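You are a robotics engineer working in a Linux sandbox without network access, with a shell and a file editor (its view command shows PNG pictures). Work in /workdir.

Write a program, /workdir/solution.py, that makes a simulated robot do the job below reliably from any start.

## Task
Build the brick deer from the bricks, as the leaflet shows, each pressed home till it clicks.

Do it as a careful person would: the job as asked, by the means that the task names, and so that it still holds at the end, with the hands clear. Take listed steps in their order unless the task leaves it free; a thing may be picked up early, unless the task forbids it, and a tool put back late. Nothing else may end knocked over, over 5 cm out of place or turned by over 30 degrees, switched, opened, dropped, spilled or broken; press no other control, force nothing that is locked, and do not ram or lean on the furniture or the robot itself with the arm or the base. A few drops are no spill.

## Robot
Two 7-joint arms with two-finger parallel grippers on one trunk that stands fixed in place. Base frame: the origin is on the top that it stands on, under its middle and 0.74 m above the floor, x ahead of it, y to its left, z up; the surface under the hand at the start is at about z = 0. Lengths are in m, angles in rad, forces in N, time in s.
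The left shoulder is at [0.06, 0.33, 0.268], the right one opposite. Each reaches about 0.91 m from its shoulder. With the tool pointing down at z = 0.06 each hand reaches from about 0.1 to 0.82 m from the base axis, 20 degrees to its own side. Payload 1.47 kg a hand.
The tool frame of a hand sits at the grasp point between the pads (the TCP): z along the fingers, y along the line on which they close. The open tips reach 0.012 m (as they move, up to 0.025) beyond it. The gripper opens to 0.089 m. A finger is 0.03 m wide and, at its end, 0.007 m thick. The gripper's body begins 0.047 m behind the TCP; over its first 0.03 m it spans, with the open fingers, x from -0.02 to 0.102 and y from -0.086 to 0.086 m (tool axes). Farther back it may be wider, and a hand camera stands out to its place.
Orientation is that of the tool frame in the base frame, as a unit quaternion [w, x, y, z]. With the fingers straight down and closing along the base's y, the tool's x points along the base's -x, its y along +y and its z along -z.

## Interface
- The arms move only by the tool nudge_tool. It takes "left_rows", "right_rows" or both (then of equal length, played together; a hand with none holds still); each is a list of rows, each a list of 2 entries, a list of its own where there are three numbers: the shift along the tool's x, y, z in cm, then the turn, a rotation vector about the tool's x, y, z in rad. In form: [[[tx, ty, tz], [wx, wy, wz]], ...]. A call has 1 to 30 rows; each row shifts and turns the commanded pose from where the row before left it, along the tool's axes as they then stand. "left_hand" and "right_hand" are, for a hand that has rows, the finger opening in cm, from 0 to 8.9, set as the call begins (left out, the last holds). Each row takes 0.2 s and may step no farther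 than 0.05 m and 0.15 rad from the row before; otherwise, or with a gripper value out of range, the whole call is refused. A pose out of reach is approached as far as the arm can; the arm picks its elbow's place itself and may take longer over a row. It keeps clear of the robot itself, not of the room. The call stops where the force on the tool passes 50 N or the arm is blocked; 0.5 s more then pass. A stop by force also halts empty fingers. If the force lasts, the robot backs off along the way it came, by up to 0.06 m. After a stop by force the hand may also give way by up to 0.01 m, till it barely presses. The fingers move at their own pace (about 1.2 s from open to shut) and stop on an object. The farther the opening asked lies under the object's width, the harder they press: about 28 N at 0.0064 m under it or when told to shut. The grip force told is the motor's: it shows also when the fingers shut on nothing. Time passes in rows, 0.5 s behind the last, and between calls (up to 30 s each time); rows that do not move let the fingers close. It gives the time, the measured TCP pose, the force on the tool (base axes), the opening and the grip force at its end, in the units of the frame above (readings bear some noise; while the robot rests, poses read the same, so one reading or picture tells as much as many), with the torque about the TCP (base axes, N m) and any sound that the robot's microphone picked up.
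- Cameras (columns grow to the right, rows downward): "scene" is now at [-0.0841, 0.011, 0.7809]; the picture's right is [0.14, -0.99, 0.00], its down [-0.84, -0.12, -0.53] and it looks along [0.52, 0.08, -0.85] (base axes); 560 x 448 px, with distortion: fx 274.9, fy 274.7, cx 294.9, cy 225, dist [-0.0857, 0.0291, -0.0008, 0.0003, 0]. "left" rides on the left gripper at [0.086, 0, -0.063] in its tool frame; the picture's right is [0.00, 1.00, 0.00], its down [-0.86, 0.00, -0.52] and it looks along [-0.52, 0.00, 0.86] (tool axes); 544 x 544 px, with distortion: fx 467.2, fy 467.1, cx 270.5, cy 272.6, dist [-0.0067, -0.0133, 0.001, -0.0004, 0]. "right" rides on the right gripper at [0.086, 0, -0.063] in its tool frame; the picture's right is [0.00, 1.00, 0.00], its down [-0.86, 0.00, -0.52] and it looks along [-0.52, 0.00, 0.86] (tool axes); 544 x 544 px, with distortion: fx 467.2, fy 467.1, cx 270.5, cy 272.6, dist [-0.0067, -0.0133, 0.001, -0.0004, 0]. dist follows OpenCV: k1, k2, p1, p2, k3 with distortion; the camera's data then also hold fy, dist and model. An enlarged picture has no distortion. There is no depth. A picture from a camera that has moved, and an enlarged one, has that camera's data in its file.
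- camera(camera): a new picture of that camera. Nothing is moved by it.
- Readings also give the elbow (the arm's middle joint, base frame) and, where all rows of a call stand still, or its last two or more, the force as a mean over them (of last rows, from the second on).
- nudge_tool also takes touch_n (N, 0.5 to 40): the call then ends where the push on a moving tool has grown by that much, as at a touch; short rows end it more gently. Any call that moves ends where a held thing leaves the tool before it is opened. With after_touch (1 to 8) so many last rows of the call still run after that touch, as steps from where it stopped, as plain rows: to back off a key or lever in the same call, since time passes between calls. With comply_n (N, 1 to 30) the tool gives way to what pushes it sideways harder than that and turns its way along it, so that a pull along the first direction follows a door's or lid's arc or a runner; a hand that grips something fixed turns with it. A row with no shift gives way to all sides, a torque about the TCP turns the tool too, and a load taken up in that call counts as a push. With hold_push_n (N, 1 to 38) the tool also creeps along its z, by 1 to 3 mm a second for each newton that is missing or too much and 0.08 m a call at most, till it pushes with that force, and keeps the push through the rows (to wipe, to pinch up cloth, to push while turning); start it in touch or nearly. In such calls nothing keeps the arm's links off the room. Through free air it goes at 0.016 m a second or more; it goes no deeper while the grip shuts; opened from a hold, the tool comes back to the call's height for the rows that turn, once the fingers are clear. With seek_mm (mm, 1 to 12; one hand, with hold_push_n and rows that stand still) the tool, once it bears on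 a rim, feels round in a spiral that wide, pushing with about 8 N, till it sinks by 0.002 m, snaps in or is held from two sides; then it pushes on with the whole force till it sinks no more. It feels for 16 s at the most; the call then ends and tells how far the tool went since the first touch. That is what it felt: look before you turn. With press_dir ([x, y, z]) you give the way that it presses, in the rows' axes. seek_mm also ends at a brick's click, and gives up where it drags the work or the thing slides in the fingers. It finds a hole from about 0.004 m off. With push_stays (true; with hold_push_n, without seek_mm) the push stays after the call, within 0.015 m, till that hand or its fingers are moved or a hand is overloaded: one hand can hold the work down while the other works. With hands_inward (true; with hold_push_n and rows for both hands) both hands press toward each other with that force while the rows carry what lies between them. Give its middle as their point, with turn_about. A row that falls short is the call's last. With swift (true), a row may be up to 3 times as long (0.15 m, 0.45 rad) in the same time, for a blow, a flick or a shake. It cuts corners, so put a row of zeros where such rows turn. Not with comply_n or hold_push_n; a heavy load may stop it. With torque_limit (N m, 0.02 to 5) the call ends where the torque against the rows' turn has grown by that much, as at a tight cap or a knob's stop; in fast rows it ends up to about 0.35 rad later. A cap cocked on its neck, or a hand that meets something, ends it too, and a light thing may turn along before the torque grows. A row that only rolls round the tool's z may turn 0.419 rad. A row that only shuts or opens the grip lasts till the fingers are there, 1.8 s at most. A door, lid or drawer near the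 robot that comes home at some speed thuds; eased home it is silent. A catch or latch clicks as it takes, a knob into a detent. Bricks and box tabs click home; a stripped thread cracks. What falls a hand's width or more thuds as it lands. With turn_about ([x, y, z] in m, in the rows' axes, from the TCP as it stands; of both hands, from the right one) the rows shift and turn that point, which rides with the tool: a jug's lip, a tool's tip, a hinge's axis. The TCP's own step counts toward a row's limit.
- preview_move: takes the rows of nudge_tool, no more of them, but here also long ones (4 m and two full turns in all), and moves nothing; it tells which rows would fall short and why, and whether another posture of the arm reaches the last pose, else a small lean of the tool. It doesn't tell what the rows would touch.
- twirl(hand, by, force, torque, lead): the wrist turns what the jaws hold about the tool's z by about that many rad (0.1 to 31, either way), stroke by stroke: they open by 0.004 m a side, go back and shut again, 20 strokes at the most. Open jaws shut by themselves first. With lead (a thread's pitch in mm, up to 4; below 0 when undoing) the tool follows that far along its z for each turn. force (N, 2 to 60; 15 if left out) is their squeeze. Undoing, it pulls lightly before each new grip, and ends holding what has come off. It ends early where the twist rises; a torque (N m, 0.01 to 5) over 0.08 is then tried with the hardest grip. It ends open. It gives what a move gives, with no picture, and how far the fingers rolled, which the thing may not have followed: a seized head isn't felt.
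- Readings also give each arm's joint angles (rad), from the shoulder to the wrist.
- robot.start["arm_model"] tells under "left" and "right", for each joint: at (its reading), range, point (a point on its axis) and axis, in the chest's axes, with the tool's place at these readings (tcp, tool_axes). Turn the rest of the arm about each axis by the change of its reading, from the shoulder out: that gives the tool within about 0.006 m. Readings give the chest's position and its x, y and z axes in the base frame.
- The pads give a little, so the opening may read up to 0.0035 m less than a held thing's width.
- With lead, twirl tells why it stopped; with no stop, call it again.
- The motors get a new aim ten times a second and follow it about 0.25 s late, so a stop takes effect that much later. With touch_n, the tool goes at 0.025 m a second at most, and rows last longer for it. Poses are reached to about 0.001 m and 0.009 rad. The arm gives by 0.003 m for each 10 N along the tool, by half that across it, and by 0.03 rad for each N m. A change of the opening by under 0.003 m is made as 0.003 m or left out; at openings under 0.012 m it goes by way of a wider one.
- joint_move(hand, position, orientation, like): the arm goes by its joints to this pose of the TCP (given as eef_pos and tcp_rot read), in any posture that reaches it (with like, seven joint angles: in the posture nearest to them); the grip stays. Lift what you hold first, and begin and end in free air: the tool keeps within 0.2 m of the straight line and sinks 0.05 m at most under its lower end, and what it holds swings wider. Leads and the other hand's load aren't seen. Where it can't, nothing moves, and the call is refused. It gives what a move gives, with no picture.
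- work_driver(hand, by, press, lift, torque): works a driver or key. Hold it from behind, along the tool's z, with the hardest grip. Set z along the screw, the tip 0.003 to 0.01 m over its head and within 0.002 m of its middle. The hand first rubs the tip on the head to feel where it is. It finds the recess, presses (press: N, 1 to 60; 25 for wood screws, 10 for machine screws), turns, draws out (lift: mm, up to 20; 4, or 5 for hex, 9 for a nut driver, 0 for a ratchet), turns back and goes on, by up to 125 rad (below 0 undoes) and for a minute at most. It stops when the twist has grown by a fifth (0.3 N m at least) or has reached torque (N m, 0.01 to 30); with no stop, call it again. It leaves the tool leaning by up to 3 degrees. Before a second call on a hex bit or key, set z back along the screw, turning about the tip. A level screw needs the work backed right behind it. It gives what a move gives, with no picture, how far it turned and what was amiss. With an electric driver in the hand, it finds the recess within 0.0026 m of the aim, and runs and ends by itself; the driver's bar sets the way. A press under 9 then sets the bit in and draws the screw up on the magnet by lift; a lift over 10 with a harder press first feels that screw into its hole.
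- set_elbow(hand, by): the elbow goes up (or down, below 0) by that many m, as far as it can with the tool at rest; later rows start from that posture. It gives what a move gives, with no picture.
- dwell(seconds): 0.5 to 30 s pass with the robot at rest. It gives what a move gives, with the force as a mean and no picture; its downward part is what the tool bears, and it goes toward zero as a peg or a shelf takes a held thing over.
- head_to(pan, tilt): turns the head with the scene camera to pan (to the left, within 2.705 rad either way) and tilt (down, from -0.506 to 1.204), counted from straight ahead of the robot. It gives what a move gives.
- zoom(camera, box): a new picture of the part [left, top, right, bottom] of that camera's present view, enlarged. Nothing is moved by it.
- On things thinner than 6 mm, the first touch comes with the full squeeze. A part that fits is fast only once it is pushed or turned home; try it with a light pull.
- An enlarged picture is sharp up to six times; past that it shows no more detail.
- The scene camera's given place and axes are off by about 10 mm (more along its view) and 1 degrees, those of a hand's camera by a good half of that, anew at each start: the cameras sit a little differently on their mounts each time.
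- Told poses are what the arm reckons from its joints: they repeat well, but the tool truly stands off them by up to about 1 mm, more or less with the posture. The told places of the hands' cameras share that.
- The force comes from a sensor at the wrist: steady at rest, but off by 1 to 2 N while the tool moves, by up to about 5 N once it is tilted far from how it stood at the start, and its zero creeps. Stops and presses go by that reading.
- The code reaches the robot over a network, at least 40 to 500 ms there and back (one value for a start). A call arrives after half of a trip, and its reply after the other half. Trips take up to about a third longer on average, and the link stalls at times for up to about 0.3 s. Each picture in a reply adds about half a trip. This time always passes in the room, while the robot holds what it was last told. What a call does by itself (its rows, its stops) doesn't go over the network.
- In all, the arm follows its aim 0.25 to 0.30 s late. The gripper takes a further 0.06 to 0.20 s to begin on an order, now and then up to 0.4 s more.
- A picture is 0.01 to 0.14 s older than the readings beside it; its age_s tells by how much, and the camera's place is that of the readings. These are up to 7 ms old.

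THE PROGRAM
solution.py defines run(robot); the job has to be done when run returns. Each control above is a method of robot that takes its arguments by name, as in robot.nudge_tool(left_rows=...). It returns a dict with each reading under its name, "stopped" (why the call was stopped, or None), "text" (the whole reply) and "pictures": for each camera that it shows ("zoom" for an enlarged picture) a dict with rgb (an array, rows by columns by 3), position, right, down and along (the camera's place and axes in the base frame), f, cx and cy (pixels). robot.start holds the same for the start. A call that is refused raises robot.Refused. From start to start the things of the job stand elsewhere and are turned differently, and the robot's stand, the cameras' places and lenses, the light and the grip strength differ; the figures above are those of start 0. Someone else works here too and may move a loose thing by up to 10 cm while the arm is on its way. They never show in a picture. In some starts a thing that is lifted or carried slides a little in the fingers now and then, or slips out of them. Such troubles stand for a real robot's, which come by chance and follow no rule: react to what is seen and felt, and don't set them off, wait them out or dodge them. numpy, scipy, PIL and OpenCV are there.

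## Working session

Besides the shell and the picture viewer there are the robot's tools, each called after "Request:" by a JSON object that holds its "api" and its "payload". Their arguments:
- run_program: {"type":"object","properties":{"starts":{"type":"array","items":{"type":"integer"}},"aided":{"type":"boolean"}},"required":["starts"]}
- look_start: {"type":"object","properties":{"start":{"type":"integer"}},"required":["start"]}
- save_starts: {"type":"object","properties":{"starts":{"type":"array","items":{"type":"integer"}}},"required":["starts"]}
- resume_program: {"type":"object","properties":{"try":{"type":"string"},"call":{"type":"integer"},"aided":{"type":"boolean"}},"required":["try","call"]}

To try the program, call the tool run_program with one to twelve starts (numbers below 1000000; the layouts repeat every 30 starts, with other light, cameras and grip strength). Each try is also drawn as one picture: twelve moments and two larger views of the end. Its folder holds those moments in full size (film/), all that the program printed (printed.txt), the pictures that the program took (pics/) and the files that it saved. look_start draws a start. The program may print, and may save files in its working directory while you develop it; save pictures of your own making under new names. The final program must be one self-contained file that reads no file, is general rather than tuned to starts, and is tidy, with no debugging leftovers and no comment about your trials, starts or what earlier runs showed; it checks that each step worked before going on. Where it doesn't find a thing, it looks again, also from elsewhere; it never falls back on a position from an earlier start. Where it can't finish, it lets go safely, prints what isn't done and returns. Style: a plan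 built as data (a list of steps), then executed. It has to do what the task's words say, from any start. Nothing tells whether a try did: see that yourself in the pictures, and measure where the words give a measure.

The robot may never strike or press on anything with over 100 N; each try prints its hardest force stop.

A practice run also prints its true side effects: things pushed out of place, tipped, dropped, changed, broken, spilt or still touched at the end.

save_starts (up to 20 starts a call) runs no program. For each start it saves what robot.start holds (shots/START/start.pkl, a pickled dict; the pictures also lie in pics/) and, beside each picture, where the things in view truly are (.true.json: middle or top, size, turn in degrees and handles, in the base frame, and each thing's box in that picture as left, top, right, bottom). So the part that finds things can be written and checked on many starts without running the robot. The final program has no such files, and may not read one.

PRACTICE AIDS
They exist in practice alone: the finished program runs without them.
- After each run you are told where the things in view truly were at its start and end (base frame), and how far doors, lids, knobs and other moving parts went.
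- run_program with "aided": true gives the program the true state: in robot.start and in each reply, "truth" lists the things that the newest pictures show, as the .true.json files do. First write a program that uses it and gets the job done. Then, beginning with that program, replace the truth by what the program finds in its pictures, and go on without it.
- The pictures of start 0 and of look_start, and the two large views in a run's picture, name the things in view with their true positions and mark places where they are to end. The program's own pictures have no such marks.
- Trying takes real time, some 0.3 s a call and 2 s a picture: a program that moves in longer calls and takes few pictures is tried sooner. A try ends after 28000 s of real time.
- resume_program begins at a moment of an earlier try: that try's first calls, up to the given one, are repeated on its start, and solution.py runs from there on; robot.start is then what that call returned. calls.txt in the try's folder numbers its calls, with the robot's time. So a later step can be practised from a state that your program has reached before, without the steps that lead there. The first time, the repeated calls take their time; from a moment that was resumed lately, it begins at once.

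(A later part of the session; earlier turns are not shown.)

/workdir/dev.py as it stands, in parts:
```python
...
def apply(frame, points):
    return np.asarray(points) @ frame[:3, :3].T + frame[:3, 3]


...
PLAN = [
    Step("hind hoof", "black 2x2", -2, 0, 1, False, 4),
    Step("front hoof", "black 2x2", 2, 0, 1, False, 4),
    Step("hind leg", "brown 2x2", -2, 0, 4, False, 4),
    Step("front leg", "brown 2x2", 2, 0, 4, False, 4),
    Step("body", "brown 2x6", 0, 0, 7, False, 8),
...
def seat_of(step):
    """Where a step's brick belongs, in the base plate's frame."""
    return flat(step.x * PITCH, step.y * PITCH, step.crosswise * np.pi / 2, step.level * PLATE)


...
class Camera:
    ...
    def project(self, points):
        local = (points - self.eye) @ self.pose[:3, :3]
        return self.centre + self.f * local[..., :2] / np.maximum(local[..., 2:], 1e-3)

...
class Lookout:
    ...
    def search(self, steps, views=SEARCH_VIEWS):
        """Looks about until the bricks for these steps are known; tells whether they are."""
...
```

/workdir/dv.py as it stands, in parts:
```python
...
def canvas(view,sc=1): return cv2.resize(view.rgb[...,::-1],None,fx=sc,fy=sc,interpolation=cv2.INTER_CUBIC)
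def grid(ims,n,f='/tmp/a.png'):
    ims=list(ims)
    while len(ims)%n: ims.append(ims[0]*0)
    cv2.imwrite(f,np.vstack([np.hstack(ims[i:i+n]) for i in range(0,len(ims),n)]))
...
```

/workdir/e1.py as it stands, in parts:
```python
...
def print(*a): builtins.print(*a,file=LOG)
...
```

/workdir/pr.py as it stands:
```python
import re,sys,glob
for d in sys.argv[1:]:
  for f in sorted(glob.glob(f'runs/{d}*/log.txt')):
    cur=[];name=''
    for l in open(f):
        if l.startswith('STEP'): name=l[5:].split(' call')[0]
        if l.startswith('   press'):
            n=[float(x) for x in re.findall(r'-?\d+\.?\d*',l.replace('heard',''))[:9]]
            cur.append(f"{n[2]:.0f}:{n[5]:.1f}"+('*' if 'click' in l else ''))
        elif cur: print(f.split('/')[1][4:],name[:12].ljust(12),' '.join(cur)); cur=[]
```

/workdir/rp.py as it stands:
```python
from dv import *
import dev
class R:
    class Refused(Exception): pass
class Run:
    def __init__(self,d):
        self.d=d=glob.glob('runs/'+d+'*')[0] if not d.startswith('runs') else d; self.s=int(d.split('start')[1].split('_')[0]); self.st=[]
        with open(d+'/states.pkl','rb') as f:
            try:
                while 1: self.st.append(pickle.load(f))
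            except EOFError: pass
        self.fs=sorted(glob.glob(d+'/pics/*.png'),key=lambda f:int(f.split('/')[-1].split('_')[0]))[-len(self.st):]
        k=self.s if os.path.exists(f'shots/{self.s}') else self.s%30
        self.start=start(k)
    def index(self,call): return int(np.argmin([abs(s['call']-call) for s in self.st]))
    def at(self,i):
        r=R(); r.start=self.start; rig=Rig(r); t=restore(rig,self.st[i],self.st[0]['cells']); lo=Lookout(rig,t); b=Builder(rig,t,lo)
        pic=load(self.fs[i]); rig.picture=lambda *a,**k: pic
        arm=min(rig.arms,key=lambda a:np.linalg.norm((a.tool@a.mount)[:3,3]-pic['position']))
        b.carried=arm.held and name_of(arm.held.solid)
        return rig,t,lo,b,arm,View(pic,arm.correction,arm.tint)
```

View /tmp/a.png

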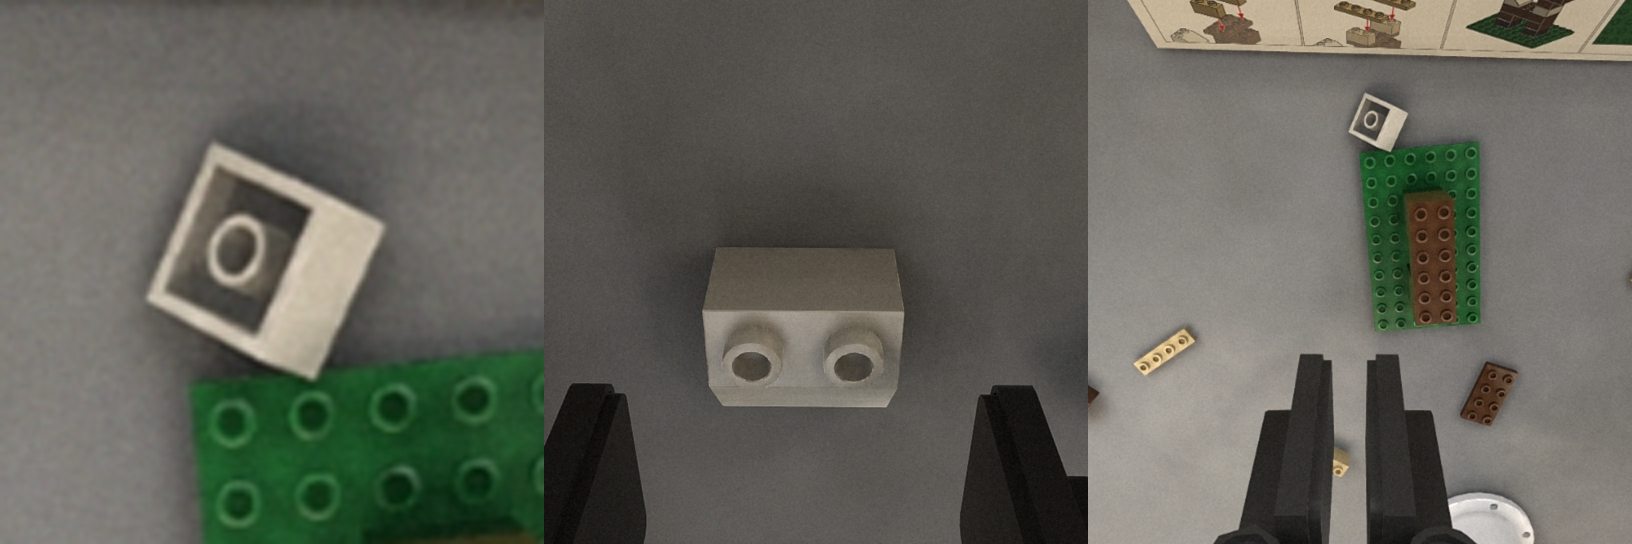

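```bash
cd /workdir
grep -v "travel\|survey\|   press" runs/022_start29/log.txt | tail -42 | cut -c1-130; python3 pr.py 022 | cut -c1-200
```

```text
  seat [ 0.33 -0.46  0.21  0.  ] 0.7
  confirm 119 0.32
STEP right antler's top call 693
 take beige 1x4 plate right [ 660.08 -131.61   -0.05    0.     -0.    161.65] 0.0 0.016 0.0
  gripped 0.0156 [-0.53  0.38 -0.31 -0.2   0.16  0.22] [ 0.4 -0.5 -0.1]
  held [-1.94 -1.29  0.07  0.02 -0.36  0.02] 0.78
  seat [ 0.53  0.18  0.28 -0.11] 0.62
  held [ 0.54  0.46 -0.31  0.02 -0.28  0.04] 0.79
  seat [-0.11  0.1  -0.14 -0.06] 0.57
  at [-0.21 -0.03 -3.8 ] 0.02
  at [ 0.59 -0.23 -0.9 ] 0.02
  at [-0.31  0.07  0.1 ] 0.02
   HEARD 716 nudge_tool None ['heard: click']
   ease [0.3 0.  0.5] [ 0.69  1.15  5.4  -0.4   0.1  -0.  ] [-1.  -0.4 -4.4]
  held [-0.18  0.    0.08  0.02 -0.38 -0.02] 0.83
  seat [ 0.17 -0.25  0.05  0.04] 0.49
  BIAS beige 1x4 plate [ 0.21 -0.53 -0.1  -0.32  0.02  0.06]
  seat [ 0.05 -0.77  0.5   0.14] 0.62
  confirm 175 0.9
STEP left antler's top call 722
 take beige 1x4 plate right [867.43 -91.87   0.01   0.    -0.   118.99] 0.75 0.064 0.77
  gripped 0.0636 [-0.23  0.33  0.07  0.1   0.03 -0.33] [ 0.8 -0.3 -0.5]
 lay [392.77  22.28   0.     0.     0.    45.  ]
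  held [-0.89 -0.46 -0.15 -0.02  0.18  0.64] 0.84
STEP left antler's top call 741
 take beige 1x4 plate right [392.77  22.28   0.     0.     0.    45.  ] 0.0 0.016 0.0
  gripped 0.0156 [-0.6   0.44 -0.01 -0.06 -0.15 -0.04] [ 0.2 -0.3  0. ]
  held [-0.86  1.54  0.05  0.   -0.18 -0.16] 0.74
  seat [-1.09 -0.39  0.35  0.28] 0.62
  held [ 0.13  0.26 -0.23 -0.   -0.04  0.08] 0.77
  seat [-0.34  0.03 -0.29  0.21] 0.67
  at [-0.35 -0.64 -3.56] 0.13
  at [-0.53 -0.54 -1.67] 0.13
  at [-0.27  0.03 -0.07] 0.13
   ease [ 0.3 -0.1  2.7] [ 0.13 -2.03  1.79  0.06 -0.41 -0.33] [-1.6 -2.3 -8.6]
  held [-0.5  -0.41 -0.08 -0.03 -0.04  0.36] 0.65
   HEARD 778 nudge_tool None ['heard: click']
   ease [-0.1 -0.1  1.4] [ 0.79 -1.89  5.08 -0.01 -0.16 -0.16] [-1.7 -2.2 -8.7]
  seat [-1.54 -2.37 -1.5  -0.39] 0.57
  confirm 207 0.28
  seat [ 0.52  0.53 -0.61 -0.49] 0.57
  confirm 207 0.3
start22 hind hoof    3:2.2 4:2.4 6:2.5 8:2.6 10:2.8 11:3.0 11:3.0 10:5.3
start22 hind hoof    12:5.5*
start22 front hoof   3:1.9 4:1.9 7:1.9 6:3.4 7:3.4 8:3.4 11:3.5 9:5.1 10:5.5 11:5.6 13:5.6 15:5.6 18:6.0 19:6.0
start22 front hoof   21:6.3*
start22 hind leg     2:2.3 5:2.5 7:2.6 8:2.9 8:2.9 10:3.1 9:4.5 10:4.6 11:5.6
start22 hind leg     14:5.7*
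start22 front leg    2:2.2 4:2.3 6:2.5 8:2.5 8:2.4 9:2.7 9:3.7 9:3.7 9:3.7 8:5.1
start22 front leg    11:5.3*
start22 body         3:1.1 4:1.4 7:1.5 10:1.7 11:1.8 14:1.8 14:2.0 15:2.1 18:2.2 16:4.5 19:4.6
start22 body         20:4.7*
start29 hind hoof    2:1.4 4:1.4 7:1.4 8:1.6 9:1.6 12:1.7 14:1.6 16:1.8 16:1.8 18:1.9 20:1.9 21:2.0 22:2.0 23:2.1
start29 hind hoof    4:1.9 6:1.9 7:1.9 9:2.0 11:2.0 12:2.0 15:2.0 16:2.0 18:2.0 19:2.0 23:2.0 24:2.0 26:2.0 29:2.0 29:2.1 31:2.1 33:2.1 34:2.1 36:2.1
start29 hind hoof    2:1.2 4:1.2 7:1.2 9:1.2 11:1.3 12:1.3 14:1.3
start29 hind hoof    2:2.5 6:2.6 7:2.8 9:2.8 12:2.8 15:2.8 16:2.8 18:2.8 19:3.0 23:3.1 23:4.2
start29 hind hoof    3:3.2 5:3.3 8:3.3 10:3.2 12:3.2 13:3.3 16:3.3 17:3.3 18:3.3 19:3.3 21:3.3 23:3.3 25:3.3 27:3.4 29:3.4 30:3.4 31:3.4 33:3.4 35:3.4
start29 hind hoof    5:2.7 7:2.7 7:4.3 8:4.4 10:4.4 10:5.9 12:6.3 14:6.4 16:6.6 19:6.7
start29 hind hoof    19:7.4*
start29 front hoof   3:3.8 5:4.2 7:4.3 8:4.4 11:4.8 9:6.9 12:6.9
start29 front hoof   15:7.0*
start29 hind leg     4:1.8 5:2.9 8:2.9 8:2.9 10:3.0 10:5.2
start29 hind leg     10:5.9*
start29 front leg    2:2.6 5:2.5 7:2.7 9:3.1
start29 front leg    9:5.7*
start29 body         5:1.5 5:2.5 7:2.6 10:2.9 12:3.0 15:3.2 16:3.4 19:3.4 17:5.4 19:5.4 20:5.5
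start29 body         22:6.1*
start29 tail         3:2.8 5:3.4 7:4.2 9:4.5 11:5.3 13:5.4 15:5.5 18:6.8
start29 tail         18:7.8*
start29 chest        4:3.0 6:3.2 7:3.4 10:3.7 9:5.4
start29 chest        10:6.3*
start29 neck         3:2.2 5:2.3 7:2.3 9:2.1 10:2.1 13:2.1
start29 neck         2:2.5 4:3.5 6:3.5 9:3.8 10:3.9 10:5.1
start29 neck         11:6.6*
start29 head         2:3.2 5:3.5 8:3.6 9:3.7 11:4.0 10:6.1 11:6.4 15:6.4 17:6.6
start29 head         20:6.9*
start29 brow         4:3.1 5:3.3 9:3.5 11:3.6
start29 brow         11:6.7*
start29 right antler 3:1.5 6:1.5 7:1.4 10:1.5 12:1.6
start29 right antler 9:6.7*
start29 left antler' 3:2.9*
start29 right antler 3:2.7 4:3.0 4:4.6
start29 right antler 6:5.4*
start29 left antler' 3:0.0 5:0.5 6:0.4 9:0.4 12:0.4 12:1.7 15:1.7
start29 left antler' 3:4.4 6:5.0 8:5.2 12:5.3
start29 left antler' 15:5.4*
```

```bash
cd /workdir && python3 - <<'E'
from rp import *
r=Run('runs/022_start29'); ims=[]; n=len(r.st)
for i in range(n-4,n):
    rig,t,lo,b,a,v=r.at(i); im=canvas(v); print(r.fs[i][-14:],a.name)
    if 'zoom' not in r.fs[i]:
        c=v.project(apply(t.base@seat_of(PLAN[-1]),(0,0,0))); im=cv2.resize(cv2.getRectSubPix(im,(240,240),(float(c[0]),float(c[1]))),(544,544),interpolation=cv2.INTER_CUBIC)
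    ims.append(cv2.resize(im,(450,450),interpolation=cv2.INTER_AREA))
grid(ims,4)
E
grep -n "   press" runs/022_start29/log.txt | tail -12 | cut -c1-120;  grep -v "travel\|survey\|   press" runs/022_start29/log.txt | sed -n '/STEP hind hoof/,/STEP hind leg/p' | cut -c1-110 | grep -v "  at "
```

```text
s/814_zoom.png right
s/824_zoom.png right
/845_right.png right
s/849_left.png left
638:   press [0.9 1.1 2.9] [0. 0. 0. 0. 0. 0.] 
639:   press [0.9 1.2 4.8] [-0.   -0.    0.5   0.16 -0.17 -0.41] 
640:   press [1.5 1.  6.1] [-0.26 -0.68  0.39  0.07 -0.24 -0.41] 
641:   press [0.3 0.4 9.4] [-0.18 -0.99  0.39  0.15 -0.33 -0.41] 
642:   press [-0.9 -0.8 12.5] [ 0.19 -1.42  0.39  0.31 -0.34 -0.32] 
643:   press [ 0.1  0.8 12. ] [ 0.15 -1.83  1.69  0.31 -0.34 -0.41] 
644:   press [-1.8  0.  15.4] [ 0.17 -1.63  1.69  0.71 -0.43 -0.41] 
647:   press [0.2 1.5 2.6] [-0.15  0.29  4.4   0.08  0.08  0.  ] 
648:   press [0.4 0.4 5.5] [-0.11 -0.52  5.   -0.08  0.08  0.  ] 
649:   press [-0.4  0.6  8.4] [-0.04 -0.93  5.19  0.16 -0.17 -0.  ] 
650:   press [-2.  -0.3 12. ] [-0.04 -0.93  5.29  0.08 -0.08 -0.  ] 
652:   press [-3.   0.3 14.7] [ 0.09 -1.94  5.39  0.4  -0.26 -0.16] click
STEP hind hoof call 51
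 take black 2x2 right [535.71  28.14   0.04  -0.     0.    76.81] 0.0 0.032 0.0
  gripped 0.0316 [-0.12  0.23  0.03  0.07 -0.2  -0.01] [ 0.  -0.2  0.1]
  held [-1.31  0.4   0.79 -0.02  0.64 -0.08] 0.72
  seat [-0.11  0.21  0.2   0.03] 0.85
  held [ 0.53  0.24 -0.25 -0.01 -0.31 -0.14] 0.61
  seat [-0.56  0.16 -0.54 -0.03] 0.82
   ease [-0.3 -0.5  0.6] [-0.05  1.71  2.1  -0.11  0.12  0.  ] [ -7.9  -2.5 -15.9]
  held [-0.77 -0.7   0.59  0.    0.44  0.46] 0.66
   ease [-0.8 -0.2  0.6] [0.71 0.04 1.9  0.12 0.22 0.11] [-12.4  -3.6 -25.6]
  held [ 1.27  0.3  -0.22 -0.01 -0.65 -0.29] 0.61
  seat [ 0.85 -0.4   0.14  0.11] 0.82
  held [-0.01 -0.05  0.02 -0.01  0.47  0.13] 0.65
  seat [ 0.09 -0.13  0.03 -0.02] 0.82
   ease [ 0.7 -0.2 -0.3] [-0.77  0.45  1.7   0.    0.    0.  ] [-4.2 -2.3 -9.8]
  held [ 0.64  0.17 -0.19 -0.01 -0.58 -0.25] 0.61
  seat [-0.32 -1.2   0.06 -0.16] 0.81
   ease [-0.2  0.   0.7] [-1.89  0.23  4.1  -0.24 -0.22  0.34] [ -6.7  -3.5 -14.9]
  held [ 0.58 -0.17 -2.31  0.01 -0.49 -0.25] 0.6
   ease [-0.2 -1.3  2.5] [ 0.38 -1.65  3.19  0.22 -0.24 -0.12] [-11.3  -4.8 -24.1]
  held [-0.29  0.44  0.56 -0.01 -1.28 -0.15] 0.64
  seat [-0.61 -0.56  0.   -0.04] 0.83
  held [-0.08 -0.29  0.27 -0.   -0.16  0.01] 0.67
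  seat [ 0.2  -0.07 -0.19 -0.  ] 0.82
   HEARD 204 nudge_tool None ['heard: click']
   ease [-0.2  0.2  1.3] [-1.31  0.49  7.31 -0.11  0.12  0.12] [ -6.9  -2.3 -13.1]
  held [-0.77 -0.05 -1.12  0.01  1.35 -0.09] 0.7
  seat [ 0.41 -0.88  0.46 -0.2 ] 0.82
  BIAS black 2x2 [-0.52  0.1   0.31 -0.24 -0.13 -0.49]
  seat [ 0.13 -2.06  0.26 -0.29] 0.82
  confirm 177 0.74
STEP front hoof call 210
 take black 2x2 left [206.6  -54.5    0.04  -0.     0.    19.63] 0.0 0.032 0.0
  gripped 0.0316 [-0.21 -0.1   0.33 -0.33 -0.08  0.06] [-0.1  0.1  0.4]
  held [ 0.94  0.92 -3.43 -0.    0.53  0.15] 0.72
  seat [-0.8  -1.01  2.31 -0.39] 0.54
SETBACK the way down is not clear
STEP front hoof call 226
 lay [391.79 142.28   0.     0.    -0.   135.  ]
  held [ 1.29  0.23 -0.56  0.   -1.12  0.34] 0.77
   HEARD 232 nudge_tool stopped in row 2 (left hand): the force on the tool changed by as much as was asked; t
STEP front hoof call 235
 take black 2x2 right [391.79 142.28   0.     0.    -0.   135.  ] 0.0 0.032 0.0
  gripped 0.0316 [ 0.32 -0.42  0.18  0.22 -0.33  0.13] [ 0.6 -0.8  0.2]
  held [-0.88 -0.05  1.15 -0.    0.76 -0.01] 0.68
  seat [ 0.81  1.15 -0.22  0.33] 0.83
  held [ 0.46  0.52 -0.48 -0.02 -0.45 -0.26] 0.66
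  seat [-0.16  0.13  0.32  0.06] 0.81
   HEARD 264 nudge_tool None ['heard: click']
   ease [-0.3 -0.3  0.7] [-1.7   0.84  7.01 -0.24 -0.22  0.23] [-3.9 -2.5 -9.5]
  held [ 0.22 -0.11 -0.03 -0.01 -0.27 -0.07] 0.64
  seat [-0.17 -0.86  0.03 -0.24] 0.8
  BIAS black 2x2 [-0.63 -0.02  0.41 -0.25 -0.23 -0.49]
  seat [ 0.08 -1.29  0.07 -0.31] 0.81
  confirm 177 0.76
STEP hind leg call 270
```

View /tmp/a.png

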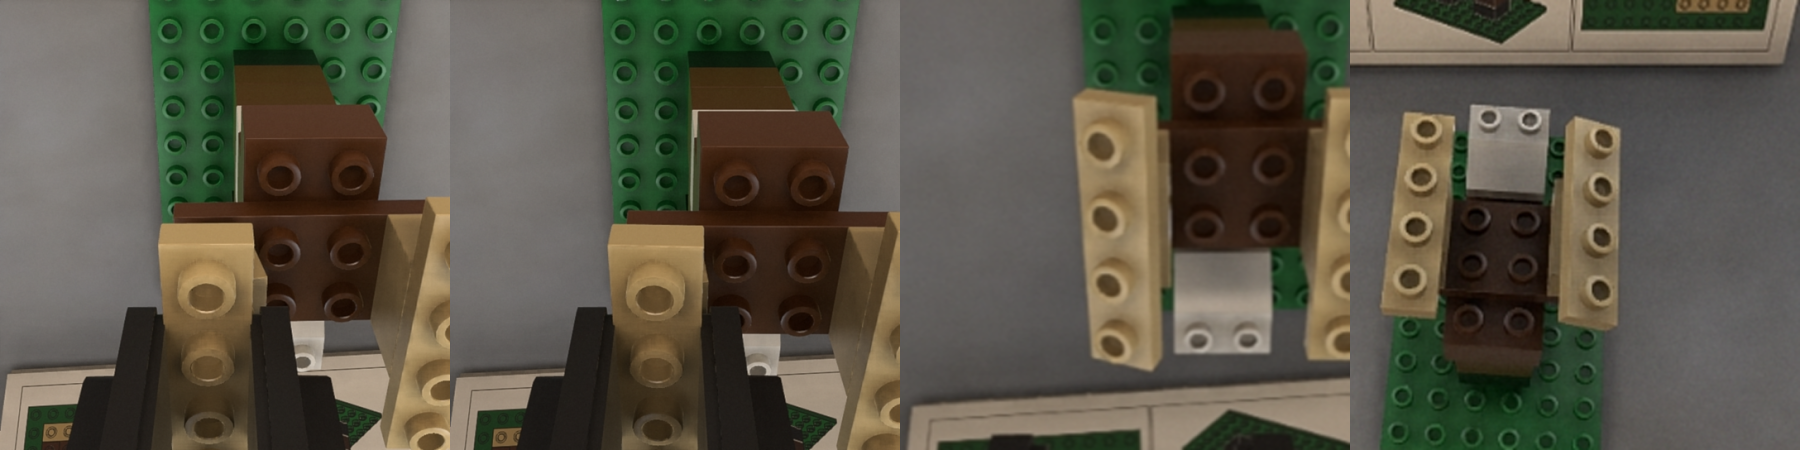

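```bash
cd /workdir && grep -v "travel\|survey" runs/022_start29/log.txt | sed -n "/STEP right antler's stem/,/STEP right antler's top/p" | cut -c1-110 | tail -47; python3 - <<'E'
from rp import *
r=Run('runs/022_start29'); ims=[]; n=len(r.st)
ids=[i for i,s in enumerate(r.st) if 672<=s['call']<=694]
for i in ids[-4:]:
    rig,t,lo,b,a,v=r.at(i); im=canvas(v); print(r.fs[i][-14:],a.name,r.st[i]['call'])
    if 'zoom' not in r.fs[i]:
        c=v.project(apply(t.base@seat_of(PLAN[-3]),(0,0,0))); im=cv2.resize(cv2.getRectSubPix(im,(240,240),(float(c[0]),float(c[1]))),(544,544),interpolation=cv2.INTER_CUBIC)
    ims.append(cv2.resize(im,(450,450),interpolation=cv2.INTER_AREA))
grid(ims,4)
E
```

```text
STEP right antler's stem call 633
 take beige 1x2 right [ 685.25 -188.73    0.     -0.     -0.     76.59] 0.0 0.032 0.0
  gripped 0.0316 [-0.02  0.02  0.59 -0.13 -0.08  0.02] [ 0.1 -0.7  0. ]
  held [-1.73  0.04  1.19  0.01  0.66 -0.13] 0.77
  seat [ 3.31 -0.67 -0.03  0.32] 0.85
  held [ 0.02  0.5  -0.42  0.    0.73 -0.08] 0.81
  seat [-0.37  0.13  0.64  0.  ] 0.72
  at [-1.76  0.52 -2.69] 0.01
  at [ 0.04  0.62 -0.49] 0.01
  at [-0.36 -0.58 -0.39] 0.01
  at [-0.16  0.72 -0.49] 0.01
   press [-0.4 -0.4  3.2] [0.11 0.09 1.5  0.   0.   0.  ] 
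   press [0.2 0.4 5.8] [ 0.11  0.09  1.5  -0.23 -0.1  -0.  ] 
   press [2.6 0.2 7.4] [-0.18  0.22  1.4  -0.1   0.23 -0.  ] 
   press [ 1.7  1.  10. ] [-0.28  0.33  1.5  -0.35 -0.1  -0.  ] 
   press [ 1.2  1.  11.7] [-0.38  0.34  1.6  -0.35 -0.1  -0.  ] 
   HEARD 662 nudge_tool None ['heard: click']
   press [ 0.8 -0.2  8.8] [-1.82  1.18  6.69 -0.61 -0.78  0.  ] click
   HEARD 663 nudge_tool None ['heard: pop']
   ease [-0.4 -0.3  0.7] [-2.37  1.73  6.69 -0.23 -0.1  -0.  ] [-1.8 -0.7 -6.5]
  held [-1.16 -0.68 -0.08  0.02  0.68 -0.22] 0.76
  seat [ 1.23 -1.24  0.2   0.73] 0.83
  BIAS beige 1x2 [-1.52  0.14  1.56 -0.11  0.08  0.29]
  seat [ 1.25 -1.56  0.29 -0.13] 0.84
  confirm 119 0.91
STEP left antler's stem call 668
 take beige 1x2 right [653.91 -46.71   0.13  -0.01   0.    93.79] 0.0 0.032 0.0
  gripped 0.0316 [ 1.23 -1.34  0.12 -0.01  0.03 -0.32] [ 0.2 -0.4  0. ]
  held [-1.23  0.3   0.6   0.    0.57 -0.22] 0.81
  seat [-0.12  0.42  0.9   0.  ] 0.85
  held [-0.63 -0.3   0.32 -0.01  0.87  0.23] 0.75
  seat [-0.06  0.36 -0.56 -0.  ] 0.79
  at [-0.91 -0.49 -3.71] -0.1
  at [-0.01  0.41 -1.21] -0.1
   HEARD 686 nudge_tool None ['heard: click']
   press [-0.6 -0.1  2.8] [-0.11  0.1   2.9  -0.   -0.11 -0.11] click
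   ease [-0.7 -0.1  2.8] [-0.11  0.1   2.9  -0.   -0.11 -0.11] [ 0.2  0.2 -0.7]
  held [ 0.05 -0.04  0.46 -0.    0.25 -0.  ] 0.68
  seat [-0.17  0.1  -0.26  0.02] 0.83
  BIAS beige 1x2 [ 0.05  0.26 -3.81 -0.11  0.2  -0.29]
  seat [ 0.33 -0.46  0.21  0.  ] 0.7
  confirm 119 0.32
STEP right antler's top call 693
/738_right.png right 681
s/740_zoom.png right 683
s/746_zoom.png right 689
/750_right.png right 693
```

View /tmp/a.png

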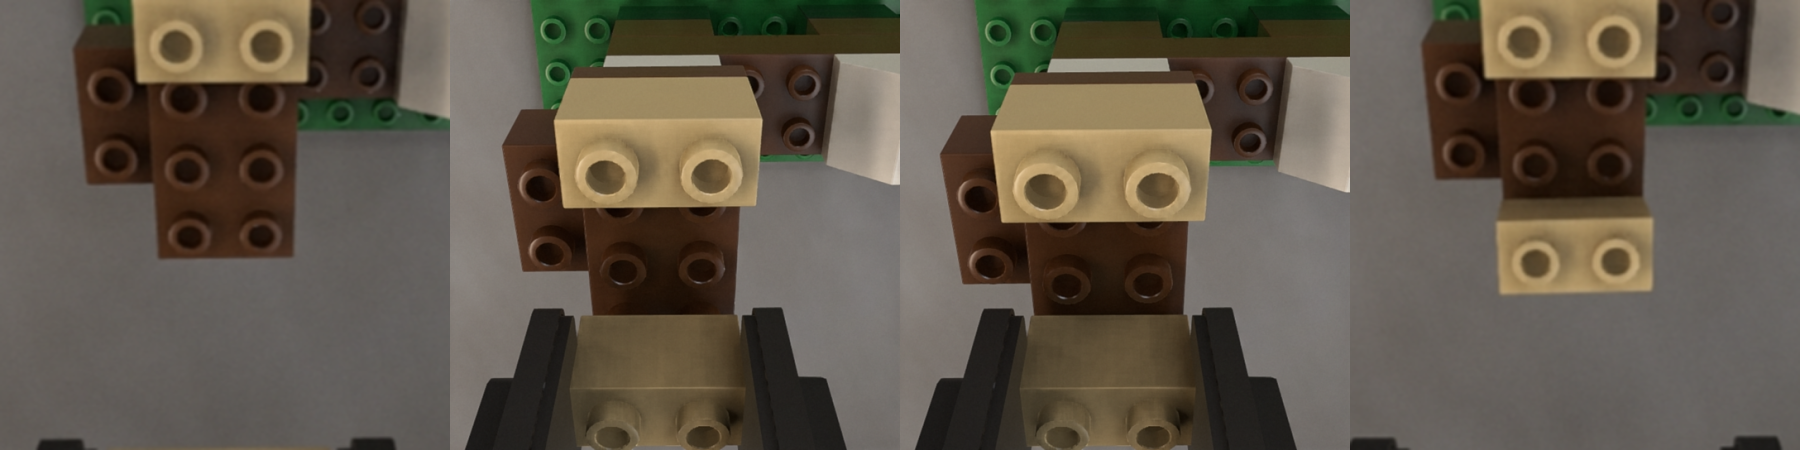

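```bash
cd /workdir && ls && wc -l src/*.py
```

```text
build.sh
dev.py
devlog.py
dv.py
e1.py
e2.py
e3.py
ed.py
exp_common.py
kin0.py
last.sh
mktruth.py
mont.py
ovl.py
pics
pr.py
rp.py
runs
shots
solution.py
src
start0
t1.py
t10.py
t11.py
t12.py
t13.py
t14.py
t15.py
t2.py
t3.py
t4.py
t5.py
t6.py
t7.py
t8.py
t9.py
tab.py
tri.py
truth_data.py
   76 src/10_base.py
   26 src/15_plan.py
  126 src/20_solids.py
  210 src/30_vision.py
  291 src/40_arms.py
   89 src/45_rig.py
  129 src/50_room.py
  106 src/55_bricks.py
   79 src/60_table.py
  290 src/65_lookout.py
  144 src/70_moves.py
  372 src/80_builder.py
 1938 total
```

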